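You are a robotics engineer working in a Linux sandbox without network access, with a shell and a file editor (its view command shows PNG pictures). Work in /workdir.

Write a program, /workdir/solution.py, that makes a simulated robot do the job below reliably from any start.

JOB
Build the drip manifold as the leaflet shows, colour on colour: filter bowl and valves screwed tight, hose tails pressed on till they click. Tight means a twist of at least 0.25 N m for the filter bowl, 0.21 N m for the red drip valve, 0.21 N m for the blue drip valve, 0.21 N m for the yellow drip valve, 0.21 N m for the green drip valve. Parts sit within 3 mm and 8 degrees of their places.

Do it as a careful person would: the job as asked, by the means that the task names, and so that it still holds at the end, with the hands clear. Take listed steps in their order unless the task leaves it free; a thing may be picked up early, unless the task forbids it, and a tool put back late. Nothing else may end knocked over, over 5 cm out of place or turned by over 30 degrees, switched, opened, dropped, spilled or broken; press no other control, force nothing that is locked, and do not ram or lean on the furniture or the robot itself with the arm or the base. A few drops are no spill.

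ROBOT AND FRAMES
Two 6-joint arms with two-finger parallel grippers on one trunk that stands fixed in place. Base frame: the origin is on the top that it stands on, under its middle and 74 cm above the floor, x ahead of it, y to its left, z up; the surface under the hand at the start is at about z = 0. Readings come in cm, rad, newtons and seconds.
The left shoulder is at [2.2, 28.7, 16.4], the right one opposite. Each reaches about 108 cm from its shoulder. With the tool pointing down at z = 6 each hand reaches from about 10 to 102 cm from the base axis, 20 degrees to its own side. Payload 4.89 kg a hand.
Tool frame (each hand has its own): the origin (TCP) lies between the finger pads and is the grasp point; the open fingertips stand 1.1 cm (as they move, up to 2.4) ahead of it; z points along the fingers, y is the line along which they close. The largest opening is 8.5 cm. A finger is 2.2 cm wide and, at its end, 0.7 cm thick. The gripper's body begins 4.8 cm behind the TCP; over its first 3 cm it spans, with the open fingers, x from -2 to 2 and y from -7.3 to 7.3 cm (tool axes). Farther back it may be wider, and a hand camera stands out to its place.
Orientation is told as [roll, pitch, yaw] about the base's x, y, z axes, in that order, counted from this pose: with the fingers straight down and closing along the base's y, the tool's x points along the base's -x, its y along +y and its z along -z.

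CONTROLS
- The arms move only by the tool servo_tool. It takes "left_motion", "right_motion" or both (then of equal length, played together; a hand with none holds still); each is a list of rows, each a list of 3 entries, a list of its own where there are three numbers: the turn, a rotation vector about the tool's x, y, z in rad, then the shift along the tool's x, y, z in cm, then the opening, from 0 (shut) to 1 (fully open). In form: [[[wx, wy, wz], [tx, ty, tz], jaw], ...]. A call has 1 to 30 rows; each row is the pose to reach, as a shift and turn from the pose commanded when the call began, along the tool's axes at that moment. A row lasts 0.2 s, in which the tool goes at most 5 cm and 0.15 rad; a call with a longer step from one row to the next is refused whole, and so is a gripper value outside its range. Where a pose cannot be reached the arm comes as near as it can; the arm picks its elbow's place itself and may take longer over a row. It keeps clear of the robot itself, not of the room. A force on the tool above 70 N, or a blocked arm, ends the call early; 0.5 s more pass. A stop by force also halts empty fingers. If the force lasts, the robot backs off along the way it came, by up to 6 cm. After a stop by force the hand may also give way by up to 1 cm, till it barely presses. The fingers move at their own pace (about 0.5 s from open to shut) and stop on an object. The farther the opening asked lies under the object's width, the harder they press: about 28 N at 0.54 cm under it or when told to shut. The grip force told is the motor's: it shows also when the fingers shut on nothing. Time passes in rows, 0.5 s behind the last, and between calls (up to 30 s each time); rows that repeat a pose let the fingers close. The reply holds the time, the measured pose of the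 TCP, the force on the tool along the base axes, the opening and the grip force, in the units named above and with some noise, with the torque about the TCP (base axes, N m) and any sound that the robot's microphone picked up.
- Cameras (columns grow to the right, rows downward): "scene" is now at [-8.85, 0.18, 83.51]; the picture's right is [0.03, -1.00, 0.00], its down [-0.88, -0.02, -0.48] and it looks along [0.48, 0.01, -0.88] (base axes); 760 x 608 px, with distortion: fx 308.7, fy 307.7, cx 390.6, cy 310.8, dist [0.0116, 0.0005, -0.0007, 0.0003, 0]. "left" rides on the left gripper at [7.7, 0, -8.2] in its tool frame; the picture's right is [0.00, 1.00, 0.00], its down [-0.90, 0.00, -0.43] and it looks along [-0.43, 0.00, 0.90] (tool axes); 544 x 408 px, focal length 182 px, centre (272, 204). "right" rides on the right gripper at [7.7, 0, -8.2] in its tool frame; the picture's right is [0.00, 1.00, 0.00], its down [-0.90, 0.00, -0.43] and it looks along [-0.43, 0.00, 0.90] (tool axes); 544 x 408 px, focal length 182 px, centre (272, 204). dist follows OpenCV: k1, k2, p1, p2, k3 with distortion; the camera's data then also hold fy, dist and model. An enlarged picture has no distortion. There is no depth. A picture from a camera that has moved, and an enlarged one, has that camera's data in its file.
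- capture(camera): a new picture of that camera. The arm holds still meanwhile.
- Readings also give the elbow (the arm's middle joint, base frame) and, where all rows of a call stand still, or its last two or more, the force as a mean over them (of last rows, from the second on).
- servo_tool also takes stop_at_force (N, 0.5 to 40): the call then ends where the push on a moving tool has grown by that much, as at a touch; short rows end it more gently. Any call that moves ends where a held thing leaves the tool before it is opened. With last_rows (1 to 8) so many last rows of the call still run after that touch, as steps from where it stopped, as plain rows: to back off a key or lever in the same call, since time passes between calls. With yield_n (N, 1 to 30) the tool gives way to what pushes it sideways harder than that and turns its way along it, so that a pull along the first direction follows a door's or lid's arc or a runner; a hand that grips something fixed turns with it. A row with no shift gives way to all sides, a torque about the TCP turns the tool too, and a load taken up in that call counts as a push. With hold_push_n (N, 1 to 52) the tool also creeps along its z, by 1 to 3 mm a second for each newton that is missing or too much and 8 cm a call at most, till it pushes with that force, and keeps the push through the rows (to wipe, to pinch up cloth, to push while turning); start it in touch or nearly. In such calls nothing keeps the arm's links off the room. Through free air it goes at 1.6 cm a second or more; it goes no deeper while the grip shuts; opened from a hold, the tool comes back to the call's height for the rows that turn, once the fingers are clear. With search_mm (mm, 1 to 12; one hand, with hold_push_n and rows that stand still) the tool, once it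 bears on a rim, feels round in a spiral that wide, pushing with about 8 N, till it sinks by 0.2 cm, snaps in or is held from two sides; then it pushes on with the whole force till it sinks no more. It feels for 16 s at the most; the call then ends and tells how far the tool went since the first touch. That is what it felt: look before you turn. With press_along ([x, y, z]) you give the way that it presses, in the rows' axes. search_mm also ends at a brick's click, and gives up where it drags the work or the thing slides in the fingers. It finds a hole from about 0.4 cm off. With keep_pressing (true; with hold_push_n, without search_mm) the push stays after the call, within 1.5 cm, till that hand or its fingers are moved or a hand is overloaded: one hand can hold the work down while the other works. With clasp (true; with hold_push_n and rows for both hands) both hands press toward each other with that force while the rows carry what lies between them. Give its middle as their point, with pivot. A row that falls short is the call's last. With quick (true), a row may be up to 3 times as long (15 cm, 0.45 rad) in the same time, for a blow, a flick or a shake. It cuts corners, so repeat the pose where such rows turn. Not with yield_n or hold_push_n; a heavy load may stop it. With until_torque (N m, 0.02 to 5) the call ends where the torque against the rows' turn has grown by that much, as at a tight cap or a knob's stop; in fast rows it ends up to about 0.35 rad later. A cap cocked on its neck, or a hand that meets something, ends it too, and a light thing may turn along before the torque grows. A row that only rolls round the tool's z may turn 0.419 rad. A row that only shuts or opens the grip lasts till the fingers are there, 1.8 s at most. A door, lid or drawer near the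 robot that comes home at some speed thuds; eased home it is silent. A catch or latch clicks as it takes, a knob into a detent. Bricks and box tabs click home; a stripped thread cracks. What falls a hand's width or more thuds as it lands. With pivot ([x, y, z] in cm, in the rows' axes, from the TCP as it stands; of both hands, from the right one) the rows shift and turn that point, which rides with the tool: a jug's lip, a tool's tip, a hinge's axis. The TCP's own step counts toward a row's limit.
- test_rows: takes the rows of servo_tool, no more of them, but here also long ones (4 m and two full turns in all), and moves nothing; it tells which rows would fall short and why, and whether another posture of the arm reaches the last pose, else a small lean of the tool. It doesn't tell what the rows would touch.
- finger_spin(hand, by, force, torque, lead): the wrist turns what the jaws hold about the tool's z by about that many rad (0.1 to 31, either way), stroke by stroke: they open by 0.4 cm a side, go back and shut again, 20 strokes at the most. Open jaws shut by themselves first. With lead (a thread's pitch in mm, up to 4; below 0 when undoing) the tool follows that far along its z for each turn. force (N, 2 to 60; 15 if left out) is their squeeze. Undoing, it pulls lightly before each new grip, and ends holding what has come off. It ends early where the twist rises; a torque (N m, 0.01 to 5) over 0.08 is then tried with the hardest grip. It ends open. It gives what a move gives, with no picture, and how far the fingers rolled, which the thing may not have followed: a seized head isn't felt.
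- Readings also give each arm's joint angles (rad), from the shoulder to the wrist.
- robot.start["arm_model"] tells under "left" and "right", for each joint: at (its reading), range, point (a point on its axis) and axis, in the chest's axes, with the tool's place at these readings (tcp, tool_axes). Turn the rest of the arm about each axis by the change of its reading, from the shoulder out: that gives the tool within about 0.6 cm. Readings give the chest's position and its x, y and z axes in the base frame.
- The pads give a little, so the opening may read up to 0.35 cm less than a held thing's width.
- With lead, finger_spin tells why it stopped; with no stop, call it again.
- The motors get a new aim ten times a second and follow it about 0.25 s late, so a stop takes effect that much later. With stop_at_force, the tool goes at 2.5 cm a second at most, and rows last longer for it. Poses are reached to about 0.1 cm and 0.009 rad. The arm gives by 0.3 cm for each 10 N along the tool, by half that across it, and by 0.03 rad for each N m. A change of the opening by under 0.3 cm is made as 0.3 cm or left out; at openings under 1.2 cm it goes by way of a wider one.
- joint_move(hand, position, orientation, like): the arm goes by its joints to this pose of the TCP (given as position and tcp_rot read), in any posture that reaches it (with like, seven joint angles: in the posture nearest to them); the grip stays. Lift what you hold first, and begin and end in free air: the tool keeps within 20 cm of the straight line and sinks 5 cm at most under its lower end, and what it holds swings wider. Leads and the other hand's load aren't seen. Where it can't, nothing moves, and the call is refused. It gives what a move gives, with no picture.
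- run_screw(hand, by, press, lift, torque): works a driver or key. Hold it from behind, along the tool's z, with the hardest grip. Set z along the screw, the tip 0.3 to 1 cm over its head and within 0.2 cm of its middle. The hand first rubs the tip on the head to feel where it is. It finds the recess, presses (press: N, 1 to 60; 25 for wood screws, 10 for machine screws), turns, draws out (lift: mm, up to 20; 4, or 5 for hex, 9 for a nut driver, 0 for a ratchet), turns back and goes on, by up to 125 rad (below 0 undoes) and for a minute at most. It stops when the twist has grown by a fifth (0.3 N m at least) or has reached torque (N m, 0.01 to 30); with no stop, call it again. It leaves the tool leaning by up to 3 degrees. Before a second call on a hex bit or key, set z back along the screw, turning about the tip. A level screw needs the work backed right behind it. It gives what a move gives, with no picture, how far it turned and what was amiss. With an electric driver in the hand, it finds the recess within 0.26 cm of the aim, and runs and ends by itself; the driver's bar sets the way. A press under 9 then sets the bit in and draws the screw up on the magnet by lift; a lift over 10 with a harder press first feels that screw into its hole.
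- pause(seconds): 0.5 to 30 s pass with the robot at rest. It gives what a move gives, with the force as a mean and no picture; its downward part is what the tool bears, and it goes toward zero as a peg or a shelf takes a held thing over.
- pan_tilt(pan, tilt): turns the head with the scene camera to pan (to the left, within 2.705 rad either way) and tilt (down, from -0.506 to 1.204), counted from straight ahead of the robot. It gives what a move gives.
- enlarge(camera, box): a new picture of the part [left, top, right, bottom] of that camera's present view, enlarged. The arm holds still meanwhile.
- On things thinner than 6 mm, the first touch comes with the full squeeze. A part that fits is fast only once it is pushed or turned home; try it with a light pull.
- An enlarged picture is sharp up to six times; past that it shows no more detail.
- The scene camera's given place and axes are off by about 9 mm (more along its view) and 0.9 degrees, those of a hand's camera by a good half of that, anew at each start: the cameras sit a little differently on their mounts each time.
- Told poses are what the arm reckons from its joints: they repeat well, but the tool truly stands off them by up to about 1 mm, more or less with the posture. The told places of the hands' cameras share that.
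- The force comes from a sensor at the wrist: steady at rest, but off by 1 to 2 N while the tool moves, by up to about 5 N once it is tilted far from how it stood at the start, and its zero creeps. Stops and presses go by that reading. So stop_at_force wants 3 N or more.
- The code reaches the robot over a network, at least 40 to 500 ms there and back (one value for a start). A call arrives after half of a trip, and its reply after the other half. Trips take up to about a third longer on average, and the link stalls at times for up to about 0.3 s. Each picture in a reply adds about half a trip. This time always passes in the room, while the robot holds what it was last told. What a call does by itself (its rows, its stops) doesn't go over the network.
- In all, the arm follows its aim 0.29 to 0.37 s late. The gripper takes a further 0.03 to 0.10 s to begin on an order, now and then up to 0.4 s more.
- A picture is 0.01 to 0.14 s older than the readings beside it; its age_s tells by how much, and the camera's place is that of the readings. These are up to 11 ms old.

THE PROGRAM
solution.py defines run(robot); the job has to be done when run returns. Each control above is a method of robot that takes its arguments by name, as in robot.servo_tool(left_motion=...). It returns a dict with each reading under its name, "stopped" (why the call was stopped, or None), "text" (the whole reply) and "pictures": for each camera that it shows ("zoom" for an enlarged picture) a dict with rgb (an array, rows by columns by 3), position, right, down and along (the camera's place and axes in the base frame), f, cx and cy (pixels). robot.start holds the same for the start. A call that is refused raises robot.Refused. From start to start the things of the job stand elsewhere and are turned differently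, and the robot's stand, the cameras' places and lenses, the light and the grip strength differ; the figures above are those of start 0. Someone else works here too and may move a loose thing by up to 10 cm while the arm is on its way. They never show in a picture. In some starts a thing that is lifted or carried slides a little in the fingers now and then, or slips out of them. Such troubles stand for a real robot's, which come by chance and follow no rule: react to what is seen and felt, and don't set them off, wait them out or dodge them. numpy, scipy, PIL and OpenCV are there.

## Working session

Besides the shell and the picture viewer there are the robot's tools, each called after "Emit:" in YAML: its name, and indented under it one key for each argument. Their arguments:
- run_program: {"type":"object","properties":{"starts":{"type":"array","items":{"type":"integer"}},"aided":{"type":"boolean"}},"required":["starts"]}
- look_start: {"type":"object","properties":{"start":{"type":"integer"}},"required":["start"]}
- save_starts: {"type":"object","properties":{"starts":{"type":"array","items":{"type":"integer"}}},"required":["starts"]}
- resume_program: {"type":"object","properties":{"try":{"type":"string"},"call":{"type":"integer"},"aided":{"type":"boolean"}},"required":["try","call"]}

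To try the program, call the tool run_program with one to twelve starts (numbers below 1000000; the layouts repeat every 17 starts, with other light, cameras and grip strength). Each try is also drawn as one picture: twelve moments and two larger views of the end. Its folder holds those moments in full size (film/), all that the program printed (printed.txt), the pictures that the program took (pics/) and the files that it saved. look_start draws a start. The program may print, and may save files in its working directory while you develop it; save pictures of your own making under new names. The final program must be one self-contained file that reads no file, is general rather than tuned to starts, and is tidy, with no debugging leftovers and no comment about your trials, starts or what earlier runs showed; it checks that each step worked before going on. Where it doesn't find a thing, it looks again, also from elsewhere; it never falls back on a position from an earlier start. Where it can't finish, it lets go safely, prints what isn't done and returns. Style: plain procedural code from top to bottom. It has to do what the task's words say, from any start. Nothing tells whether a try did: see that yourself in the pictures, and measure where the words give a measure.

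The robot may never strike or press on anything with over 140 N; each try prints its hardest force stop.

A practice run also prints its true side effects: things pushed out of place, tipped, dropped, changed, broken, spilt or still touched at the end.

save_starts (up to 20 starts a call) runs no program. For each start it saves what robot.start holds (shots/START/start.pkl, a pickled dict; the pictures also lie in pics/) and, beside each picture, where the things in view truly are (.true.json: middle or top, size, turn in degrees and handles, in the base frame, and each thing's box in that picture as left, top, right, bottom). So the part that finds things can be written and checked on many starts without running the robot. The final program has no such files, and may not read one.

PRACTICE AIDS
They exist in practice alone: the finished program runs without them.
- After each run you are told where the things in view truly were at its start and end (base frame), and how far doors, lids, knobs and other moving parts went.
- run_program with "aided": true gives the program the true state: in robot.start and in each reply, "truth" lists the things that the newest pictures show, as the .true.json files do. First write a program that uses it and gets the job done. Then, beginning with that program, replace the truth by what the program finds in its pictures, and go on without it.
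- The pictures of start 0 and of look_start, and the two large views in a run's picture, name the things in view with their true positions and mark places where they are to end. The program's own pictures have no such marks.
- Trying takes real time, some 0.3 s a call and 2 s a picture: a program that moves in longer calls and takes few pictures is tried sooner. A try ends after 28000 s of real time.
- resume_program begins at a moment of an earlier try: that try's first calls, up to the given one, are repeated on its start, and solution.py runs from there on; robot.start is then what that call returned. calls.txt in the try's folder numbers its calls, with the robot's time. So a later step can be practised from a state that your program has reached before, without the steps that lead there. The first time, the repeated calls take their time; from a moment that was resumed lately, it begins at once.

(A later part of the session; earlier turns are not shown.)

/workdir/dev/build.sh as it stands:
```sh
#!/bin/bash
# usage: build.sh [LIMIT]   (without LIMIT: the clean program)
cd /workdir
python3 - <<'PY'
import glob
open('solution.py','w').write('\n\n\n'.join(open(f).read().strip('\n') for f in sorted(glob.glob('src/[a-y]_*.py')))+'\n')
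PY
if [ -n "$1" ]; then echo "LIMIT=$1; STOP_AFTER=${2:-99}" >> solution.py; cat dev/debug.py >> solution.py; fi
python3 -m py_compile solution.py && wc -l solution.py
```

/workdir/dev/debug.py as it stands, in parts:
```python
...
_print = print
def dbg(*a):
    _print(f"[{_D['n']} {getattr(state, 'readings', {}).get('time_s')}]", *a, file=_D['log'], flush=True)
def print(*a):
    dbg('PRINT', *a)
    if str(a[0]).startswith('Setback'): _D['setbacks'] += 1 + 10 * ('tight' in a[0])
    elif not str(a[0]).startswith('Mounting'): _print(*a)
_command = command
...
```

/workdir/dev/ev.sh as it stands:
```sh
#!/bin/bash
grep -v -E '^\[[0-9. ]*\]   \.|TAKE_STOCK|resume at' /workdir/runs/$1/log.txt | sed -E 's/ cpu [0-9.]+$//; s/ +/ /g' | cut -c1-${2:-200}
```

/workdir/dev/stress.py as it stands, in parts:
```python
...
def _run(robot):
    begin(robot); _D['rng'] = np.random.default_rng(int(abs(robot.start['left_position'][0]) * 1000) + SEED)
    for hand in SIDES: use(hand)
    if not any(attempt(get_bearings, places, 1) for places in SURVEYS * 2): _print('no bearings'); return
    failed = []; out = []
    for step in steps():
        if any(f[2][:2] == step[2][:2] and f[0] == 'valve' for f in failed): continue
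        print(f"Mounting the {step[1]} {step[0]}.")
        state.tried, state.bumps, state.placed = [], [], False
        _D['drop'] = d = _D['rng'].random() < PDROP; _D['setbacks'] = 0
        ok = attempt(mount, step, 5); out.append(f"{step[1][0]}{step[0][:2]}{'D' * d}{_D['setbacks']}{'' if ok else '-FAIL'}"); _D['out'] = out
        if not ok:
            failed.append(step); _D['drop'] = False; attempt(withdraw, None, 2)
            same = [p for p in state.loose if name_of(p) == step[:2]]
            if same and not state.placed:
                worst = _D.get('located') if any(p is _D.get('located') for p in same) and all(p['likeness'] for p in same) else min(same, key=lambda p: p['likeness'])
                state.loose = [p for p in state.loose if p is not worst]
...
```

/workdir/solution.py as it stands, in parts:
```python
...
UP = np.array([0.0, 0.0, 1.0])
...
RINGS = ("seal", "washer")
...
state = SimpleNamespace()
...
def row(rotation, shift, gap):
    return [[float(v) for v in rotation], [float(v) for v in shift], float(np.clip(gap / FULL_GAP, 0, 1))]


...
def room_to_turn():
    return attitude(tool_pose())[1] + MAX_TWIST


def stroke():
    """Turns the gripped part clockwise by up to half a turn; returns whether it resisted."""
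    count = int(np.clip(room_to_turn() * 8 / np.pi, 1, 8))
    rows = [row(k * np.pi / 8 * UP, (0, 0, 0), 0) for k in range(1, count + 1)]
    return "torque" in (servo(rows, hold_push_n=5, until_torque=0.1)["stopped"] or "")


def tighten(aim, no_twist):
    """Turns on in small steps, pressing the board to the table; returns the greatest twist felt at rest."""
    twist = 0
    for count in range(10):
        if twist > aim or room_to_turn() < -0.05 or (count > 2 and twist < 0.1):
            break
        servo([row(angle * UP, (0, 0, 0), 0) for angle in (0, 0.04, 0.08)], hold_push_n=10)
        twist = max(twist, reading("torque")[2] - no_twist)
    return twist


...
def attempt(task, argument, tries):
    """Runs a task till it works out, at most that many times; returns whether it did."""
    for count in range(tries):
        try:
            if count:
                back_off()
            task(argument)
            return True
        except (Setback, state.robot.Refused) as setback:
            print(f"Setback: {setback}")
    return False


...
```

View /workdir/runs/030_start108/film.png

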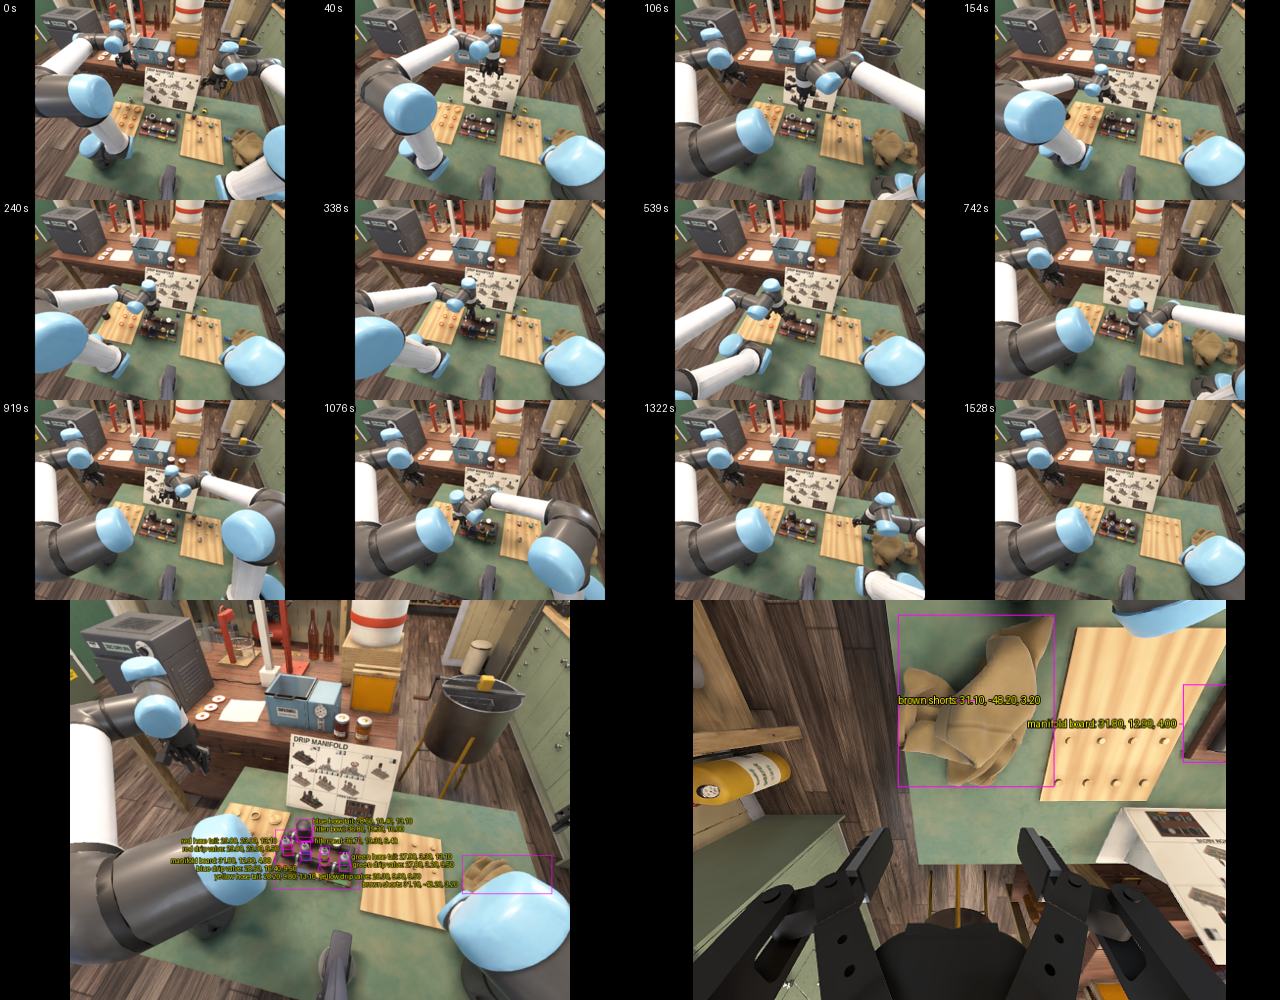

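```bash
cd /workdir; for s in 111 113 115 107; do echo == $s; grep -E "stroke<|tighten<|TIGHTEN" runs/030_start$s/log.txt | sed -E 's/.*\. (s|t)(troke|ighten)<.*Tz ([-0-9.]+) .*j6 [-0-9.]+ ?(stopped in row [0-9]+)?.*/\1\3\4/; s/stopped in row /@/; s/.*TIGHTEN.*/\n/' | tr '\n' ' ' | sed 's/  */ /g' | fold -w 220; echo; done; grep -E "^\[80[3-8] " runs/030_start113/log.txt | cut -c1-200;  grep -E "^\[67[0-5] " runs/030_start117/log.txt | cut -c1-200; grep -h -o -i "heard[^.]*" runs/030_*/log.txt | sort | uniq -c
```

```text
== 111
s0.06 s0.05 s0.05 s0.06 s0.04 s0.13 s-0.44@2 t0.91 s0.03 s0.03 s0.06 s0.04 s0.06 s0.0@8 t0.18 t0.25 t0.42 s0.06 s0.05 s0.05 s0.07 s0.06 s-0.08@8 t0.23 t0.34 t0.47 s0.05 s0.05 s0.05 s0.06 s0.06 s0.05 s-0.23@3 t0.35 t0.47 
s0.07 s0.05 s0.07 s0.06 s0.06 s-0.1@8 t0.25 t0.42 
== 113
s0.06 s0.04 s0.04 s0.05 s0.04 s0.07 s-0.12@2 t0.27 t0.22 t0.5 t0.83 s0.06 s0.05 s0.06 s0.06 s0.05 s0.06 s-0.5@3 t0.37 t0.56 s0.05 s0.04 s0.06 s0.05 s0.05 s0.09 s-0.16@2 t0.26 t0.41 s0.05 s0.05 s0.07 s0.05 s0.08 s0.06 s-0
.17@4 t0.24 t0.41 s0.06 s0.06 s0.06 s0.06 s0.07 s-0.08@8 t0.2 t0.25 t0.18 t0.22 t0.39 t0.45 
== 115
s0.06 s0.05 s0.07 s0.06 s0.05 s-0.18@8 t0.41 t0.68 s0.06 s0.07 s0.04 s0.07 s0.04 s0.07 s-0.03@4 t0.68 s0.05 s0.06 s0.08 s0.04 s0.08 s0.04 s-0.02@4 t0.03 t0.09 t0.18 t0.18 t0.34 t0.42 s0.05 s0.07 s0.05 s0.06 s0.06 s0.05 s
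-0.28@3 t0.35 t0.48 s0.08 s0.06 s0.06 s0.06 s0.05 s-0.04@8 t0.21 t0.33 t0.49 
== 107
s0.02 s0.01 s0.01 s-0.01 s0.01 s0.02@8 t0.23 t0.41 t0.44 t0.26 t0.65 s0.03 s0.05 s0.06 s0.06 s0.05 s-0.08@8 t0.18 t0.32 t0.45 s0.04 s0.04 s0.05 s-0.01@5 t0.03 t0.03 t0.04 s0.04 s0.05 s-0.08@5 t0.19 t0.31 t0.45 s0.06 s0.0
4 s0.06 s0.04 s0.06 s-0.02@8 t0.2 t0.33 s-0.41@2 t0.45 s0.04 s0.06 s0.04 s0.04 s0.03 s0.0@3 t0.01 t0.0 t0.05 s-0.01@5 t0.06 t0.06 t0.07 s-0.15@8 t0.26 t0.41 t0.38 t0.27 t0.26 t0.26 t0.26 t0.15 t0.37 t0.43 
[803 1181.5]   . travel<reach_round<pick r [46.5, -21.24, 13.19] [-0.002, 0.0, 0.26] F [-0.5, 0.1, -0.1] Tz 0.03 g 4.08 0.0 j6 -0.084
[804 1182.8]   . reach_round<pick<fetch r [46.5, -21.21, 13.18] [-0.002, 0.0, 0.258] F [-0.8, 0.0, 0.1] Tz 0.04 g 4.08 0.0 j6 -0.082
[805 1182.8]   .pic 138 look_at<reach_round<pick
[806 1183.8]   . move<reach_round<pick r [46.59, -21.33, 11.16] [-0.002, 0.003, 0.267] F [-0.6, -0.1, 0.7] Tz 0.04 g 4.08 0.1 j6 -0.094
[807 1186.9]   . move<reach_round<pick r [46.61, -21.22, 5.95] [0.009, 0.002, 0.258] F [-0.7, -0.1, 1.7] Tz 0.04 g 4.08 0.0 j6 -0.089 stopped in row 2 (right hand): the force on the tool changed by as
[808 1187.8]   . move<reach_round<pick r [46.56, -21.23, 6.29] [0.007, 0.002, 0.258] F [-0.8, -0.2, 0.0] Tz 0.03 g 4.08 0.0 j6 -0.087
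[808 1187.8] PRINT Setback: something is in the way of the fingers
[670 1138.5]   . travel<reach_round<pick r [46.94, -22.51, 13.22] [0.005, -0.002, -1.044] F [-0.3, -0.2, 0.1] Tz -0.02 g 4.45 0.0 j6 1.19
[671 1139.8]   . reach_round<pick<fetch r [46.93, -22.5, 13.21] [0.004, -0.002, -1.044] F [-0.2, -0.3, -0.1] Tz -0.03 g 4.45 0.0 j6 1.189
[672 1139.8]   .pic 119 look_at<reach_round<pick
[673 1141.4]   . move<reach_round<pick r [46.84, -22.51, 11.19] [-0.005, 0.0, -1.052] F [-0.5, -0.6, -0.2] Tz -0.01 g 4.45 0.0 j6 1.197
[674 1143.5]   . move<reach_round<pick r [46.91, -22.49, 8.81] [-0.009, -0.002, -1.053] F [-0.8, -0.5, 1.5] Tz -0.01 g 4.47 0.3 j6 1.199 stopped in row 2 (right hand): the force on the tool changed by
[675 1144.7]   . move<reach_round<pick r [46.91, -22.49, 9.02] [-0.003, 0.0, -1.053] F [0.2, -0.7, -0.2] Tz -0.02 g 4.45 0.1 j6 1.197
[675 1144.7] PRINT Setback: something is in the way of the fingers
     48 heard: snap
```

```bash
cd /workdir; grep -l -i crack runs/*/log.txt; cat > /tmp/e.py <<'EOF'
import sys; sys.path.insert(0,'dev'); from ed import *
sub('f','''    count = int(np.clip(room_to_turn() * 8 / np.pi, 1, 8))
    rows = [row(k * np.pi / 8 * UP, (0, 0, 0), 0) for k in range(1, count + 1)]''','''    count = int(np.clip(room_to_turn() * 12 / np.pi, 1, 12))
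    rows = [row(k * np.pi / 12 * UP, (0, 0, 0), 0) for k in range(1, count + 1)]''')
sub('f','''    for count in range(10):
        if twist > aim or room_to_turn() < -0.05 or (count > 2 and twist < 0.1):''','''    for count in range(14):
        if twist > aim or room_to_turn() < -0.05 or (count > 3 and twist < 0.1):''')
sub('f','(0, 0.04, 0.08)','(0, 0.03, 0.06)')
sub('f','''        except (Setback, state.robot.Refused) as setback:''','''        except (Setback, state.robot.Refused, ValueError, cv2.error) as setback:''')
sub('dev/debug.py','''    dbg('PRINT', *a)
''','''    dbg('PRINT', *a)
    if _sys.exc_info()[0] not in (None, Setback): _print(_tb.format_exc()[-600:]); dbg(_tb.format_exc())
''')
sub('dev/stress.py',"_D['rng'].random() < PDROP;","_D['rng'].random() < PDROP * (0.3 if step[0] in RINGS else 1);")
EOF
python3 /tmp/e.py; diff -r /tmp/src_v30 src | grep -c '^>' ; dev/build.sh 3600; (echo "SEED=1; PDROP=0.6"; cat dev/stress.py) >> solution.py; python3 -m py_compile solution.py
```

```text
6
1752 solution.py
```

Emit:
run_program:
  starts: [119,120,121,123,124,125,127,129,131,132,134,135]
  aided: true

```text
start 119: the program ran to its end; ended at 3255 s after 1790 calls; force stops 0; side effects: none; picture: runs/031_start119/film.png
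truly, at the start (base frame, cm): manifold board middle [32.3, 2.0, 4.0], turned -90.0 degrees; filter seal middle [44.8, 23.5, 1.9], turned -90.0 degrees; filter screen middle [42.7, 37.3, 3.7], turned 103.0 degrees; valve washer middle [36.8, 31.0, 1.9], turned -90.0 degrees; valve washer middle [36.8, 23.5, 1.9], turned -90.0 degrees; valve washer middle [29.8, 31.0, 1.9], turned -90.0 degrees; valve washer middle [29.8, 23.5, 1.9], turned -90.0 degrees; filter bowl middle [33.6, 38.4, 4.3], turned -16.0 degrees; red drip valve middle [52.6, -47.5, 1.4], turned 114.0 degrees; red hose tail middle [40.7, -20.1, 3.4], turned 106.0 degrees; blue drip valve middle [45.6, 14.1, 2.9], turned 167.0 degrees; blue hose tail middle [38.8, -46.7, 1.5], turned -9.0 degrees; yellow drip valve middle [35.7, -33.9, 3.8], turned -76.0 degrees; yellow hose tail middle [35.1, -25.7, 3.4], turned 65.0 degrees; green drip valve middle [46.0, -24.0, 3.8], turned 160.0 degrees; green hose tail middle [52.8, -31.7, 1.4], turned -99.0 degrees
truly, at the end (base frame, cm): manifold board middle [32.0, 1.0, 4.0], turned -89.0 degrees; filter seal middle [36.4, 7.7, 6.4], turned -58.0 degrees; filter screen middle [36.4, 7.7, 9.0], turned 175.0 degrees; valve washer middle [28.8, -2.4, 6.4], turned -179.0 degrees; valve washer middle [28.8, -9.0, 6.4], turned -165.0 degrees; valve washer middle [28.6, 4.2, 6.4], turned -28.0 degrees; valve washer middle [28.4, 10.8, 6.4], turned 45.0 degrees; filter bowl middle [36.5, 7.7, 10.0], turned 51.0 degrees; red drip valve middle [28.4, 10.7, 9.5], turned 21.0 degrees; red hose tail middle [40.7, -20.1, 3.4], turned 106.0 degrees; blue drip valve middle [28.6, 4.2, 9.5], turned 129.0 degrees; blue hose tail middle [53.4, -60.4, 2.5], turned 133.0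 degrees; yellow drip valve middle [28.7, -2.5, 9.5], turned 0.0 degrees; yellow hose tail middle [28.7, -2.4, 13.1], turned 77.0 degrees; green drip valve middle [28.9, -8.9, 9.5], turned -177.0 degrees; green hose tail middle [28.9, -9.0, 13.1], turned 2.0 degrees
WATCHDOG
real 3600 cpu 227 pics 388 setbacks 1 mounted 12
wscD1 ose0 bbo0 owa0 owa0 owaD5-FAIL owa0 gvaD1 yvaD2 bva0 rvaD1 gtaD1 ytaD1

start 120: the program ran to its end; ended at 2420 s after 1511 calls; force stops 0; side effects: drip bowl on the floor; picture: runs/031_start120/film.png
truly, at the start (base frame, cm): manifold board middle [32.3, 12.0, 4.0], turned -90.0 degrees; filter seal middle [44.8, 33.5, 1.9], turned -90.0 degrees; filter screen middle [41.7, 52.3, 3.7], turned 167.0 degrees; valve washer middle [36.8, 41.0, 1.9], turned -90.0 degrees; valve washer middle [36.8, 33.5, 1.9], turned -90.0 degrees; valve washer middle [29.8, 41.0, 1.9], turned -90.0 degrees; valve washer middle [29.8, 33.5, 1.9], turned -90.0 degrees; filter bowl middle [50.7, 57.0, 3.8], turned 8.0 degrees; red drip valve middle [52.1, -37.2, 1.5], turned -165.0 degrees; red hose tail middle [32.4, -12.4, 3.4], turned -123.0 degrees; blue drip valve middle [46.3, 3.2, 2.9], turned 171.0 degrees; blue hose tail middle [44.1, -23.8, 3.4], turned 156.0 degrees; yellow drip valve middle [41.6, -36.4, 1.4], turned 16.0 degrees; yellow hose tail middle [40.2, -6.0, 3.4], turned 177.0 degrees; green drip valve middle [57.0, -22.9, 1.4], turned 135.0 degrees; green hose tail middle [32.7, -22.1, 3.4], turned -77.0 degrees
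truly, at the end (base frame, cm): manifold board middle [32.4, 12.1, 4.0], turned -91.0 degrees; filter seal middle [37.1, 18.6, 6.4], turned -98.0 degrees; filter screen middle [37.1, 18.6, 9.0], turned -134.0 degrees; valve washer middle [29.2, 22.0, 6.4], turned -32.0 degrees; filter bowl middle [68.4, 71.5, -70.6], turned -60.0 degrees; red drip valve middle [29.2, 22.0, 9.5], turned -25.0 degrees; red hose tail middle [29.2, 22.1, 13.1], turned -56.0 degrees; blue drip valve middle [29.1, 15.6, 9.5], turned -174.0 degrees; blue hose tail middle [29.1, 15.5, 13.1], turned 179.0 degrees; yellow drip valve middle [29.0, 9.0, 9.5], turned 156.0 degrees; yellow hose tail middle [32.2, 6.2, 3.5], turned -2.0 degrees; green drip valve middle [28.9, 2.2, 9.5], turned 2.0 degrees; green hose tail middle [28.9, 2.3, 13.1], turned 151.0 degrees; filter parts board middle [33.3, 42.0, 1.1], turned -90.0 degrees; manifold leaflet middle [61.3, 12.0, 13.3], turned -90.0 degrees
real 2876 cpu 212 pics 305 setbacks 1 mounted 13
wsc0 ose0 bboD5-FAIL owa0 owa0 owa0 owa0 gvaD2 yvaD1 bva0 rvaD1 gtaD1 ytaD5-FAIL btaD1 rtaD1

start 121: the program ran to its end; ended at 1712 s after 1149 calls; force stops 0; side effects: drip bowl on the floor; picture: runs/031_start121/film.png
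truly, at the start (base frame, cm): manifold board middle [32.3, 2.0, 4.0], turned -90.0 degrees; filter seal middle [44.8, 23.5, 1.9], turned -90.0 degrees; filter screen middle [49.0, 34.0, 3.7], turned 70.0 degrees; valve washer middle [36.8, 31.0, 1.9], turned -90.0 degrees; valve washer middle [36.8, 23.5, 1.9], turned -90.0 degrees; valve washer middle [29.8, 31.0, 1.9], turned -90.0 degrees; valve washer middle [29.8, 23.5, 1.9], turned -90.0 degrees; filter bowl middle [40.6, 47.1, 4.0], turned 179.0 degrees; red drip valve middle [44.2, -29.9, 3.8], turned 11.0 degrees; red hose tail middle [27.9, -24.9, 3.4], turned 21.0 degrees; blue drip valve middle [47.6, 3.2, 2.9], turned -105.0 degrees; blue hose tail middle [30.5, -40.2, 3.4], turned -62.0 degrees; yellow drip valve middle [48.0, -37.4, 3.8], turned 40.0 degrees; yellow hose tail middle [42.9, -24.6, 3.4], turned 151.0 degrees; green drip valve middle [39.3, -41.3, 3.8], turned -30.0 degrees; green hose tail middle [41.8, -34.9, 3.4], turned -87.0 degrees
truly, at the end (base frame, cm): manifold board middle [31.8, 2.1, 4.0], turned -91.0 degrees; filter seal middle [36.4, 8.5, 6.4], turned -81.0 degrees; filter screen middle [36.4, 8.6, 9.0], turned 159.0 degrees; valve washer middle [28.6, 12.0, 6.4], turned -3.0 degrees; valve washer middle [28.3, -1.2, 6.4], turned -167.0 degrees; valve washer middle [28.2, -7.8, 6.4], turned 178.0 degrees; filter bowl middle [27.6, 100.1, -71.3], turned -170.0 degrees; red drip valve middle [28.5, 12.1, 9.5], turned 166.0 degrees; red hose tail middle [28.5, 12.0, 13.1], turned -131.0 degrees; blue drip valve middle [28.4, 5.5, 9.5], turned 174.0 degrees; blue hose tail middle [28.4, 5.4, 13.1], turned 56.0 degrees; yellow drip valve middle [28.3, -1.2, 9.5],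 turned -30.0 degrees; yellow hose tail middle [33.3, -4.3, 4.6], turned 73.0 degrees; green drip valve middle [28.2, -7.7, 9.5], turned 162.0 degrees; green hose tail middle [28.2, -7.8, 13.1], turned 69.0 degrees; filter parts board middle [33.3, 32.0, 1.1], turned -90.0 degrees
real 2216 cpu 141 pics 213 setbacks 0 mounted 13
wsc0 ose0 bboD5-FAIL owa0 owa0 owa0 owa0 gvaD1 yva0 bvaD1 rva0 gtaD2 ytaD5-FAIL bta0 rta0

start 123: the program ran to its end; ended at 2682 s after 1778 calls; force stops 0; side effects: drip tail blue on the floor; picture: runs/031_start123/film.png
truly, at the start (base frame, cm): manifold board middle [32.3, 3.2, 4.0], turned -90.0 degrees; filter seal middle [44.8, 23.5, 1.9], turned -90.0 degrees; filter screen middle [41.6, 36.1, 3.7], turned 14.0 degrees; valve washer middle [36.8, 31.0, 1.9], turned -90.0 degrees; valve washer middle [36.8, 23.5, 1.9], turned -90.0 degrees; valve washer middle [29.8, 31.0, 1.9], turned -90.0 degrees; valve washer middle [29.8, 23.5, 1.9], turned -90.0 degrees; filter bowl middle [49.6, 46.8, 3.9], turned -15.0 degrees; red drip valve middle [38.3, -39.1, 3.8], turned 103.0 degrees; red hose tail middle [28.7, -26.5, 3.4], turned 116.0 degrees; blue drip valve middle [46.5, -2.2, 2.9], turned -163.0 degrees; blue hose tail middle [37.4, -33.0, 3.4], turned -75.0 degrees; yellow drip valve middle [56.6, -39.0, 1.4], turned 58.0 degrees; yellow hose tail middle [38.6, -20.7, 3.4], turned -172.0 degrees; green drip valve middle [44.7, -24.6, 3.8], turned -90.0 degrees; green hose tail middle [55.8, -23.8, 1.3], turned -41.0 degrees
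truly, at the end (base frame, cm): manifold board middle [32.2, 3.9, 4.0], turned -90.0 degrees; filter seal middle [36.7, 10.5, 6.4], turned -49.0 degrees; filter screen middle [36.8, 10.5, 9.0], turned 119.0 degrees; valve washer middle [28.8, 7.3, 6.4], turned -31.0 degrees; valve washer middle [28.8, -6.0, 6.4], turned -136.0 degrees; valve washer middle [28.9, 13.8, 6.4], turned 29.0 degrees; valve washer middle [28.8, 0.6, 6.4], turned -136.0 degrees; filter bowl middle [36.8, 10.5, 10.0], turned -54.0 degrees; red drip valve middle [28.8, 13.9, 9.5], turned -175.0 degrees; red hose tail middle [28.8, 13.8, 13.1], turned -106.0 degrees; blue drip valve middle [28.8, 7.3, 9.5], turned 159.0 degrees; blue hose tail middle [-34.1, -21.6, -72.5], turned -148.0 degrees; yellow drip valve middle [28.8, 0.7, 9.5], turned 153.0 degrees; yellow hose tail middle [28.8, 0.6, 13.1], turned 82.0 degrees; green drip valve middle [28.8, -5.9, 9.5], turned -175.0 degrees; green hose tail middle [55.8, -23.8, 1.3], turned -41.0 degrees
real 3131 cpu 128 pics 388 setbacks 1 mounted 13
wscD1 ose0 bboD2 owa0 owa0 owa0 owaD1 gvaD1 yvaD1 bvaD1 rva0 gta5-FAIL yta0 btaD5-FAIL rtaD1

start 124: the program ran to its end; ended at 2194 s after 1183 calls; force stops 0; side effects: none; picture: runs/031_start124/film.png
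truly, at the start (base frame, cm): manifold board middle [39.2, 12.8, 4.0], turned -83.0 degrees; filter seal middle [44.8, 33.5, 1.9], turned -90.0 degrees; filter screen middle [37.2, 47.2, 3.7], turned 79.0 degrees; valve washer middle [36.8, 41.0, 1.9], turned -90.0 degrees; valve washer middle [36.8, 33.5, 1.9], turned -90.0 degrees; valve washer middle [29.8, 41.0, 1.9], turned -90.0 degrees; valve washer middle [29.8, 33.5, 1.9], turned -90.0 degrees; filter bowl middle [37.9, 54.8, 4.3], turned -132.0 degrees; red drip valve middle [31.3, -22.9, 3.8], turned 74.0 degrees; red hose tail middle [34.0, -11.8, 3.4], turned -100.0 degrees; blue drip valve middle [44.7, -7.8, 3.8], turned -90.0 degrees; blue hose tail middle [44.1, -18.8, 3.4], turned -90.0 degrees; yellow drip valve middle [41.4, -34.9, 1.4], turned 6.0 degrees; yellow hose tail middle [37.1, -6.8, 3.4], turned -63.0 degrees; green drip valve middle [54.7, -17.8, 1.7], turned 107.0 degrees; green hose tail middle [33.0, -36.5, 1.6], turned -179.0 degrees
truly, at the end (base frame, cm): manifold board middle [39.1, 12.8, 4.0], turned -82.0 degrees; filter seal middle [42.8, 20.0, 6.4], turned 68.0 degrees; filter screen middle [42.7, 20.0, 9.0], turned 26.0 degrees; valve washer middle [36.7, 18.8, 3.6], turned -139.0 degrees; valve washer middle [34.4, 22.1, 6.4], turned 21.0 degrees; valve washer middle [35.3, 15.7, 6.4], turned 67.0 degrees; valve washer middle [36.2, 9.0, 6.4], turned 173.0 degrees; filter bowl middle [42.8, 20.0, 10.0], turned -85.0 degrees; red drip valve middle [34.4, 22.2, 9.5], turned -157.0 degrees; red hose tail middle [34.4, 22.2, 13.1], turned -138.0 degrees; blue drip valve middle [40.7, 13.7, 3.6], turned -161.0 degrees; blue hose tail middle [44.1, -18.8, 3.4], turned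 -90.0 degrees; yellow drip valve middle [36.2, 9.2, 9.5], turned -172.0 degrees; yellow hose tail middle [36.2, 9.1, 13.1], turned 170.0 degrees; green drip valve middle [37.1, 2.5, 9.5], turned 5.0 degrees; green hose tail middle [37.1, 2.5, 13.1], turned 46.0 degrees
real 2661 cpu 87 pics 217 setbacks 1 mounted 12
wscD1 ose0 bboD1 owaD5-FAIL owa0 owa0 owa0 gva0 yvaD1 bvaD5-FAIL rva0 gta0 yta0 rtaD1

start 125: the program ran to its end; ended at 2396 s after 1596 calls; force stops 0; side effects: drip valve green on the floor; picture: runs/031_start125/film.png
truly, at the start (base frame, cm): manifold board middle [32.5, 12.7, 4.0], turned -91.0 degrees; filter seal middle [44.0, 34.0, 1.9], turned -89.0 degrees; filter screen middle [51.3, 42.6, 2.8], turned -19.0 degrees; valve washer middle [35.9, 41.3, 1.9], turned -89.0 degrees; valve washer middle [36.0, 33.8, 1.9], turned -89.0 degrees; valve washer middle [28.9, 41.2, 1.9], turned -89.0 degrees; valve washer middle [29.0, 33.7, 1.9], turned -89.0 degrees; red drip valve middle [46.5, -11.0, 3.8], turned 16.0 degrees; red hose tail middle [41.4, -15.6, 3.4], turned 12.0 degrees; blue drip valve middle [45.9, 0.9, 2.9], turned -49.0 degrees; blue hose tail middle [34.5, -35.8, 1.5], turned -10.0 degrees; yellow drip valve middle [55.9, -19.5, 1.4], turned 62.0 degrees; yellow hose tail middle [29.0, -16.1, 3.4], turned -33.0 degrees; green drip valve middle [59.0, -11.3, 1.4], turned 42.0 degrees; green hose tail middle [41.9, -23.9, 3.4], turned 109.0 degrees; jar sealer switch middle [89.5, 26.0, 15.8], turned to -0.0 degrees (shut 0.0, open 50.0)
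truly, at the end (base frame, cm): manifold board middle [33.1, 12.1, 4.0], turned -91.0 degrees; filter seal middle [37.8, 18.6, 6.4], turned -88.0 degrees; filter screen middle [37.8, 18.6, 9.0], turned 170.0 degrees; valve washer middle [29.6, 2.3, 6.4], turned 150.0 degrees; valve washer middle [29.6, 8.9, 6.4], turned 163.0 degrees; valve washer middle [29.9, 22.0, 6.4], turned 14.0 degrees; filter bowl middle [37.8, 18.6, 10.0], turned -174.0 degrees; red drip valve middle [29.9, 22.0, 9.5], turned 16.0 degrees; red hose tail middle [29.9, 22.1, 13.1], turned -14.0 degrees; blue drip valve middle [29.7, 15.4, 9.5], turned -29.0 degrees; blue hose tail middle [29.8, 15.5, 13.1], turned -49.0 degrees; yellow drip valve middle [29.7, 8.9, 9.5], turned 167.0 degrees; yellow hose tail middle [29.7, 8.9, 13.1], turned -154.0 degrees; green hose tail middle [41.9, -23.9, 3.4], turned 109.0 degrees; filter parts board middle [32.3, 42.2, 1.1], turned -89.0 degrees; manifold leaflet middle [61.7, 11.2, 13.3], turned -91.0 degrees
truly, parts that move: jar sealer switch turns from 0 (shut) to 50 (open) degrees: -0 at the start, -0 to -0 on the way, -0 at the end
real 2921 cpu 94 pics 345 setbacks 1 mounted 13
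wscD1 ose0 bboD1 owa0 owa0 owa0 owa0 gvaD5-FAIL yva0 bva0 rvaD1 yta0 btaD1 rtaD1

start 127: the program ran to its end; ended at 2599 s after 1474 calls; force stops 0; side effects: none; picture: runs/031_start127/film.png
truly, at the start (base frame, cm): manifold board middle [32.3, 12.0, 4.0], turned -90.0 degrees; filter seal middle [44.8, 33.5, 1.9], turned -90.0 degrees; filter screen middle [49.1, 40.4, 3.7], turned 151.0 degrees; valve washer middle [36.8, 41.0, 1.9], turned -90.0 degrees; valve washer middle [36.8, 33.5, 1.9], turned -90.0 degrees; valve washer middle [29.8, 41.0, 1.9], turned -90.0 degrees; valve washer middle [29.8, 33.5, 1.9], turned -90.0 degrees; filter bowl middle [33.5, 55.0, 4.3], turned 155.0 degrees; red drip valve middle [41.9, -22.6, 3.8], turned -173.0 degrees; red hose tail middle [28.6, -12.9, 3.4], turned -59.0 degrees; blue drip valve middle [47.9, -6.8, 3.8], turned 39.0 degrees; blue hose tail middle [55.1, -22.9, 1.5], turned 84.0 degrees; yellow drip valve middle [50.5, -37.7, 1.4], turned -36.0 degrees; yellow hose tail middle [39.1, -5.5, 3.4], turned 34.0 degrees; green drip valve middle [42.2, -17.2, 3.8], turned -122.0 degrees; green hose tail middle [35.8, -37.0, 1.4], turned 18.0 degrees
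truly, at the end (base frame, cm): manifold board middle [32.9, 11.7, 4.0], turned -90.0 degrees; filter seal middle [37.4, 18.4, 6.4], turned -79.0 degrees; filter screen middle [37.4, 18.3, 9.0], turned -3.0 degrees; valve washer middle [29.5, 1.7, 6.4], turned 135.0 degrees; valve washer middle [33.8, 22.1, 2.3], turned 178.0 degrees; valve washer middle [29.5, 8.3, 6.4], turned 145.0 degrees; valve washer middle [29.4, 21.5, 6.4], turned 138.0 degrees; filter bowl middle [37.4, 18.3, 10.0], turned -118.0 degrees; red drip valve middle [29.4, 21.6, 9.5], turned -146.0 degrees; red hose tail middle [29.4, 21.5, 13.1], turned 3.0 degrees; blue drip valve middle [34.5, 9.4, 3.5], turned 11.0 degrees; blue hose tail middle [53.6, -10.9, 1.5], turned -84.0 degrees; yellow drip valve middle [29.5, 8.4, 9.5], turned -171.0 degrees; yellow hose tail middle [29.5, 8.3, 13.1], turned 163.0 degrees; green drip valve middle [29.5, 1.8, 9.5], turned -162.0 degrees; green hose tail middle [29.5, 1.7, 13.1], turned 162.0 degrees
real 3061 cpu 111 pics 272 setbacks 1 mounted 12
wscD1 ose0 bboD1 owaD2 owa0 owaD5-FAIL owa1 gvaD1 yvaD1 bvaD5-FAIL rvaD1 gta0 ytaD1 rtaD1

start 129: the program ran to its end; ended at 2665 s after 1428 calls; force stops 0; side effects: drip bowl on the floor; picture: runs/031_start129/film.png
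truly, at the start (base frame, cm): manifold board middle [32.3, 12.0, 4.0], turned -90.0 degrees; filter seal middle [44.8, 33.5, 1.9], turned -90.0 degrees; valve washer middle [36.8, 41.0, 1.9], turned -90.0 degrees; valve washer middle [36.8, 33.5, 1.9], turned -90.0 degrees; valve washer middle [29.8, 41.0, 1.9], turned -90.0 degrees; valve washer middle [29.8, 33.5, 1.9], turned -90.0 degrees; filter bowl middle [44.8, 56.9, 4.0], turned 109.0 degrees; red drip valve middle [47.8, -21.3, 3.8], turned -7.0 degrees; red hose tail middle [38.6, -10.4, 3.4], turned -8.0 degrees; blue drip valve middle [48.2, -5.4, 3.8], turned -107.0 degrees; blue hose tail middle [30.5, -27.7, 3.4], turned -171.0 degrees; yellow drip valve middle [55.5, -31.3, 1.7], turned 85.0 degrees; yellow hose tail middle [30.5, -8.4, 3.4], turned -21.0 degrees; green drip valve middle [44.7, -14.6, 3.8], turned -90.0 degrees; green hose tail middle [38.0, -21.8, 3.4], turned -66.0 degrees; jar sealer switch middle [89.5, 26.0, 15.8], turned to -0.0 degrees (shut 0.0, open 50.0)
truly, at the end (base frame, cm): manifold board middle [32.6, 12.1, 4.0], turned -91.0 degrees; filter seal middle [37.1, 18.6, 6.4], turned -93.0 degrees; filter screen middle [37.2, 18.6, 9.0], turned 35.0 degrees; valve washer middle [32.1, 16.0, 2.3], turned 3.0 degrees; valve washer middle [29.3, 22.0, 6.4], turned -47.0 degrees; filter bowl middle [42.1, 67.0, -71.3], turned 20.0 degrees; red drip valve middle [29.3, 21.9, 9.5], turned 1.0 degrees; red hose tail middle [29.3, 22.0, 13.1], turned -46.0 degrees; blue drip valve middle [29.2, 15.3, 9.5], turned -20.0 degrees; blue hose tail middle [29.2, 15.4, 13.1], turned 36.0 degrees; yellow drip valve middle [29.1, 8.9, 9.5], turned -170.0 degrees; yellow hose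 tail middle [29.1, 8.8, 13.1], turned -141.0 degrees; green drip valve middle [29.1, 2.3, 9.5], turned -176.0 degrees; green hose tail middle [29.1, 2.2, 13.1], turned -172.0 degrees; filter parts board middle [33.3, 42.0, 1.1], turned -90.0 degrees; manifold leaflet middle [61.3, 12.0, 13.3], turned -90.0 degrees
truly, parts that move: jar sealer switch turns from 0 (shut) to 50 (open) degrees: -0 at the start, -0 to -0 on the way, -0 at the end
real 3007 cpu 191 pics 282 setbacks 1 mounted 13
wscD1 ose0 bboD5-FAIL owa0 owaD5-FAIL owa0 owa0 gva0 yvaD1 bva0 rvaD1 gta0 yta0 btaD2 rtaD1

start 131: the program ran to its end; ended at 2016 s after 1302 calls; force stops 1, the hardest at 70 N; side effects: drip bowl on the floor; picture: runs/031_start131/film.png
truly, at the start (base frame, cm): manifold board middle [32.4, 3.0, 4.0], turned -89.0 degrees; filter seal middle [44.8, 23.5, 1.9], turned -90.0 degrees; filter screen middle [51.3, 43.0, 2.8], turned 41.0 degrees; valve washer middle [36.8, 31.0, 1.9], turned -90.0 degrees; valve washer middle [36.8, 23.5, 1.9], turned -90.0 degrees; valve washer middle [29.8, 31.0, 1.9], turned -90.0 degrees; valve washer middle [29.8, 23.5, 1.9], turned -90.0 degrees; filter bowl middle [51.7, 35.4, 3.9], turned -72.0 degrees; red drip valve middle [32.9, -29.2, 3.8], turned 145.0 degrees; red hose tail middle [30.2, -17.8, 3.4], turned 108.0 degrees; blue drip valve middle [43.7, -8.5, 1.4], turned 157.0 degrees; blue hose tail middle [32.4, -41.4, 3.4], turned -45.0 degrees; yellow drip valve middle [44.7, -47.5, 1.4], turned 24.0 degrees; yellow hose tail middle [41.1, -19.6, 3.4], turned 170.0 degrees; green drip valve middle [37.8, -39.4, 3.8], turned -17.0 degrees; green hose tail middle [39.5, -28.3, 3.4], turned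 -149.0 degrees
truly, at the end (base frame, cm): manifold board middle [32.5, 2.9, 4.0], turned -89.0 degrees; filter seal middle [37.0, 9.6, 6.4], turned -57.0 degrees; filter screen middle [36.9, 9.6, 9.0], turned 56.0 degrees; valve washer middle [29.1, -0.4, 6.4], turned -179.0 degrees; valve washer middle [29.2, -7.0, 6.4], turned 180.0 degrees; valve washer middle [28.9, 12.8, 6.4], turned 0.0 degrees; filter bowl middle [27.9, 77.2, -70.6], turned 51.0 degrees; red drip valve middle [29.0, 12.9, 9.5], turned 153.0 degrees; red hose tail middle [28.9, 12.8, 13.1], turned -174.0 degrees; blue drip valve middle [29.0, 6.1, 9.5], turned -8.0 degrees; blue hose tail middle [29.0, 6.2, 13.1], turned 76.0 degrees; yellow drip valve middle [29.1, -0.3, 9.5], turned 164.0 degrees; yellow hose tail middle [29.1, -0.4, 13.1], turned 69.0 degrees; green drip valve middle [29.2, -7.1, 9.5], turned 6.0 degrees; green hose tail middle [29.2, -7.0, 13.1], turned 124.0 degrees; filter parts board middle [33.3, 32.0, 1.1], turned -90.0 degrees
real 2609 cpu 150 pics 258 setbacks 0 mounted 14
wsc0 ose0 bboD5-FAIL owa0 owa0 owaD1 owa0 gvaD1 yva0 bvaD1 rva1 gtaD1 ytaD1 bta0 rta0

start 132: the program ran to its end; ended at 2412 s after 1494 calls; force stops 0; side effects: none; picture: runs/031_start132/film.png
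truly, at the start (base frame, cm): manifold board middle [32.3, 2.0, 4.0], turned -90.0 degrees; filter seal middle [43.9, 23.6, 1.9], turned -91.0 degrees; filter screen middle [32.3, 39.0, 3.7], turned 175.0 degrees; valve washer middle [36.1, 31.3, 1.9], turned -91.0 degrees; valve washer middle [35.9, 23.8, 1.9], turned -91.0 degrees; valve washer middle [29.1, 31.5, 1.9], turned -91.0 degrees; valve washer middle [28.9, 24.0, 1.9], turned -91.0 degrees; filter bowl middle [50.9, 38.6, 4.0], turned 68.0 degrees; red drip valve middle [38.8, -31.5, 3.8], turned 84.0 degrees; red hose tail middle [40.5, -16.8, 3.4], turned 100.0 degrees; blue drip valve middle [46.5, -9.3, 1.4], turned -130.0 degrees; blue hose tail middle [37.9, -46.5, 1.4], turned 4.0 degrees; yellow drip valve middle [55.9, -41.2, 1.4], turned 114.0 degrees; yellow hose tail middle [29.9, -15.2, 3.4], turned -4.0 degrees; green drip valve middle [55.3, -30.9, 1.5], turned -123.0 degrees; green hose tail middle [32.1, -31.2, 3.4], turned -169.0 degrees
truly, at the end (base frame, cm): manifold board middle [32.4, 2.4, 4.0], turned -90.0 degrees; filter seal middle [36.9, 8.9, 6.4], turned -61.0 degrees; filter screen middle [37.0, 8.9, 9.0], turned -180.0 degrees; valve washer middle [28.9, -0.9, 6.4], turned 177.0 degrees; valve washer middle [28.9, -7.6, 6.4], turned -107.0 degrees; valve washer middle [28.9, 5.7, 6.4], turned 90.0 degrees; valve washer middle [29.0, 12.2, 6.4], turned 20.0 degrees; filter bowl middle [37.0, 8.9, 10.0], turned 132.0 degrees; red drip valve middle [29.0, 12.4, 9.5], turned -174.0 degrees; red hose tail middle [29.0, 12.3, 13.1], turned 49.0 degrees; blue drip valve middle [28.9, 5.6, 9.5], turned -53.0 degrees; blue hose tail middle [29.0, 5.7, 13.1], turned 107.0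 degrees; yellow drip valve middle [28.9, -0.8, 9.5], turned -176.0 degrees; yellow hose tail middle [28.9, -0.9, 13.1], turned -159.0 degrees; green drip valve middle [28.9, -7.4, 9.5], turned -177.0 degrees; green hose tail middle [28.9, -7.5, 13.1], turned 101.0 degrees
real 2943 cpu 110 pics 275 setbacks 2 mounted 15
wscD1 ose0 bbo0 owa0 owa0 owa0 owaD1 gvaD1 yvaD1 bvaD1 rvaD1 gta0 yta0 btaD1 rtaD2

start 134: the program ran to its end; ended at 2382 s after 1553 calls; force stops 0; side effects: none; picture: runs/031_start134/film.png
truly, at the start (base frame, cm): manifold board middle [32.3, 12.0, 4.0], turned -90.0 degrees; filter seal middle [44.8, 33.5, 1.9], turned -90.0 degrees; filter screen middle [54.0, 54.7, 1.4], turned -89.0 degrees; valve washer middle [36.8, 41.0, 1.9], turned -90.0 degrees; valve washer middle [36.8, 33.5, 1.9], turned -90.0 degrees; valve washer middle [29.8, 41.0, 1.9], turned -90.0 degrees; valve washer middle [29.8, 33.5, 1.9], turned -90.0 degrees; filter bowl middle [39.4, 48.0, 4.3], turned -91.0 degrees; red drip valve middle [47.0, -22.6, 3.8], turned 16.0 degrees; red hose tail middle [41.8, -11.2, 3.4], turned -19.0 degrees; blue drip valve middle [44.8, 17.6, 2.9], turned -38.0 degrees; blue hose tail middle [54.2, -32.5, 1.5], turned -120.0 degrees; yellow drip valve middle [42.2, -28.9, 3.8], turned -12.0 degrees; yellow hose tail middle [37.5, -5.7, 3.4], turned -3.0 degrees; green drip valve middle [47.3, -12.8, 3.8], turned 78.0 degrees; green hose tail middle [30.6, -31.8, 3.4], turned -136.0 degrees
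truly, at the end (base frame, cm): manifold board middle [31.7, 12.3, 4.0], turned -90.0 degrees; filter seal middle [36.3, 18.9, 6.4], turned -94.0 degrees; filter screen middle [36.3, 18.9, 9.0], turned -95.0 degrees; valve washer middle [28.3, 2.4, 6.4], turned 132.0 degrees; valve washer middle [28.3, 22.2, 6.4], turned -1.0 degrees; filter bowl middle [36.3, 18.9, 10.0], turned -57.0 degrees; red drip valve middle [28.3, 22.3, 9.5], turned -152.0 degrees; red hose tail middle [28.3, 22.2, 13.1], turned -94.0 degrees; blue drip valve middle [28.3, 15.7, 9.5], turned 142.0 degrees; blue hose tail middle [28.3, 15.6, 13.1], turned 147.0 degrees; yellow drip valve middle [28.3, 9.1, 9.5], turned 178.0 degrees; yellow hose tail middle [32.6, 7.2, 3.4], turned 107.0 degrees; green drip valve middle [28.2, 2.3, 9.5], turned -5.0 degrees; green hose tail middle [28.2, 2.4, 13.1], turned 134.0 degrees; filter parts board middle [33.4, 42.0, 1.1], turned -90.0 degrees; manifold leaflet middle [61.3, 12.0, 13.3], turned -90.0 degrees
real 2934 cpu 103 pics 282 setbacks 1 mounted 14
wscD1 ose0 bboD1 owaD1 owaD1 owa0 owa0 gva0 yvaD1 bvaD1 rvaD1 gta0 ytaD5-FAIL btaD1 rtaD1

start 135: the program ran to its end; ended at 2148 s after 1263 calls; force stops 0; side effects: none; picture: runs/031_start135/film.png
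truly, at the start (base frame, cm): manifold board middle [32.3, 12.0, 4.0], turned -90.0 degrees; filter seal middle [45.1, 33.6, 1.9], turned -90.0 degrees; filter screen middle [49.6, 52.1, 3.7], turned 135.0 degrees; valve washer middle [37.0, 41.1, 1.9], turned -90.0 degrees; valve washer middle [37.1, 33.6, 1.9], turned -90.0 degrees; valve washer middle [30.0, 41.0, 1.9], turned -90.0 degrees; valve washer middle [30.1, 33.5, 1.9], turned -90.0 degrees; filter bowl middle [38.0, 53.7, 4.3], turned 87.0 degrees; red drip valve middle [54.8, -25.2, 1.4], turned 57.0 degrees; red hose tail middle [34.4, -12.7, 3.4], turned -136.0 degrees; blue drip valve middle [47.9, -8.7, 3.8], turned -38.0 degrees; blue hose tail middle [36.0, -24.5, 3.4], turned 138.0 degrees; yellow drip valve middle [41.3, -29.6, 3.8], turned 85.0 degrees; yellow hose tail middle [38.4, -6.4, 3.4], turned 115.0 degrees; green drip valve middle [44.7, -14.6, 3.8], turned -90.0 degrees; green hose tail middle [30.4, -28.4, 3.4], turned -168.0 degrees
truly, at the end (base frame, cm): manifold board middle [31.4, 11.3, 4.0], turned -91.0 degrees; filter seal middle [36.2, 17.8, 6.4], turned -90.0 degrees; filter screen middle [36.1, 17.8, 9.0], turned -169.0 degrees; valve washer middle [32.2, 24.0, 2.3], turned -145.0 degrees; valve washer middle [27.8, 1.5, 6.4], turned 162.0 degrees; valve washer middle [28.3, 21.3, 6.4], turned -1.0 degrees; valve washer middle [28.1, 14.6, 6.4], turned 74.0 degrees; filter bowl middle [36.2, 17.8, 10.0], turned 122.0 degrees; red drip valve middle [28.3, 21.2, 9.5], turned 12.0 degrees; red hose tail middle [31.1, 19.3, 4.6], turned -15.0 degrees; blue drip valve middle [31.3, 10.4, 3.5], turned 18.0 degrees; blue hose tail middle [36.1, -24.7, 3.4], turned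 137.0 degrees; yellow drip valve middle [27.9, 8.2, 9.5], turned -167.0 degrees; yellow hose tail middle [27.9, 8.1, 13.1], turned 146.0 degrees; green drip valve middle [27.8, 1.4, 9.5], turned -15.0 degrees; green hose tail middle [27.8, 1.5, 13.1], turned 69.0 degrees
real 2673 cpu 105 pics 236 setbacks 5 mounted 11
wsc0 ose0 bbo0 owa0 owaD5-FAIL owa0 owa0 gvaD1 yvaD1 bvaD5-FAIL rvaD1 gtaD1 ytaD1 rtaD5-FAIL
```

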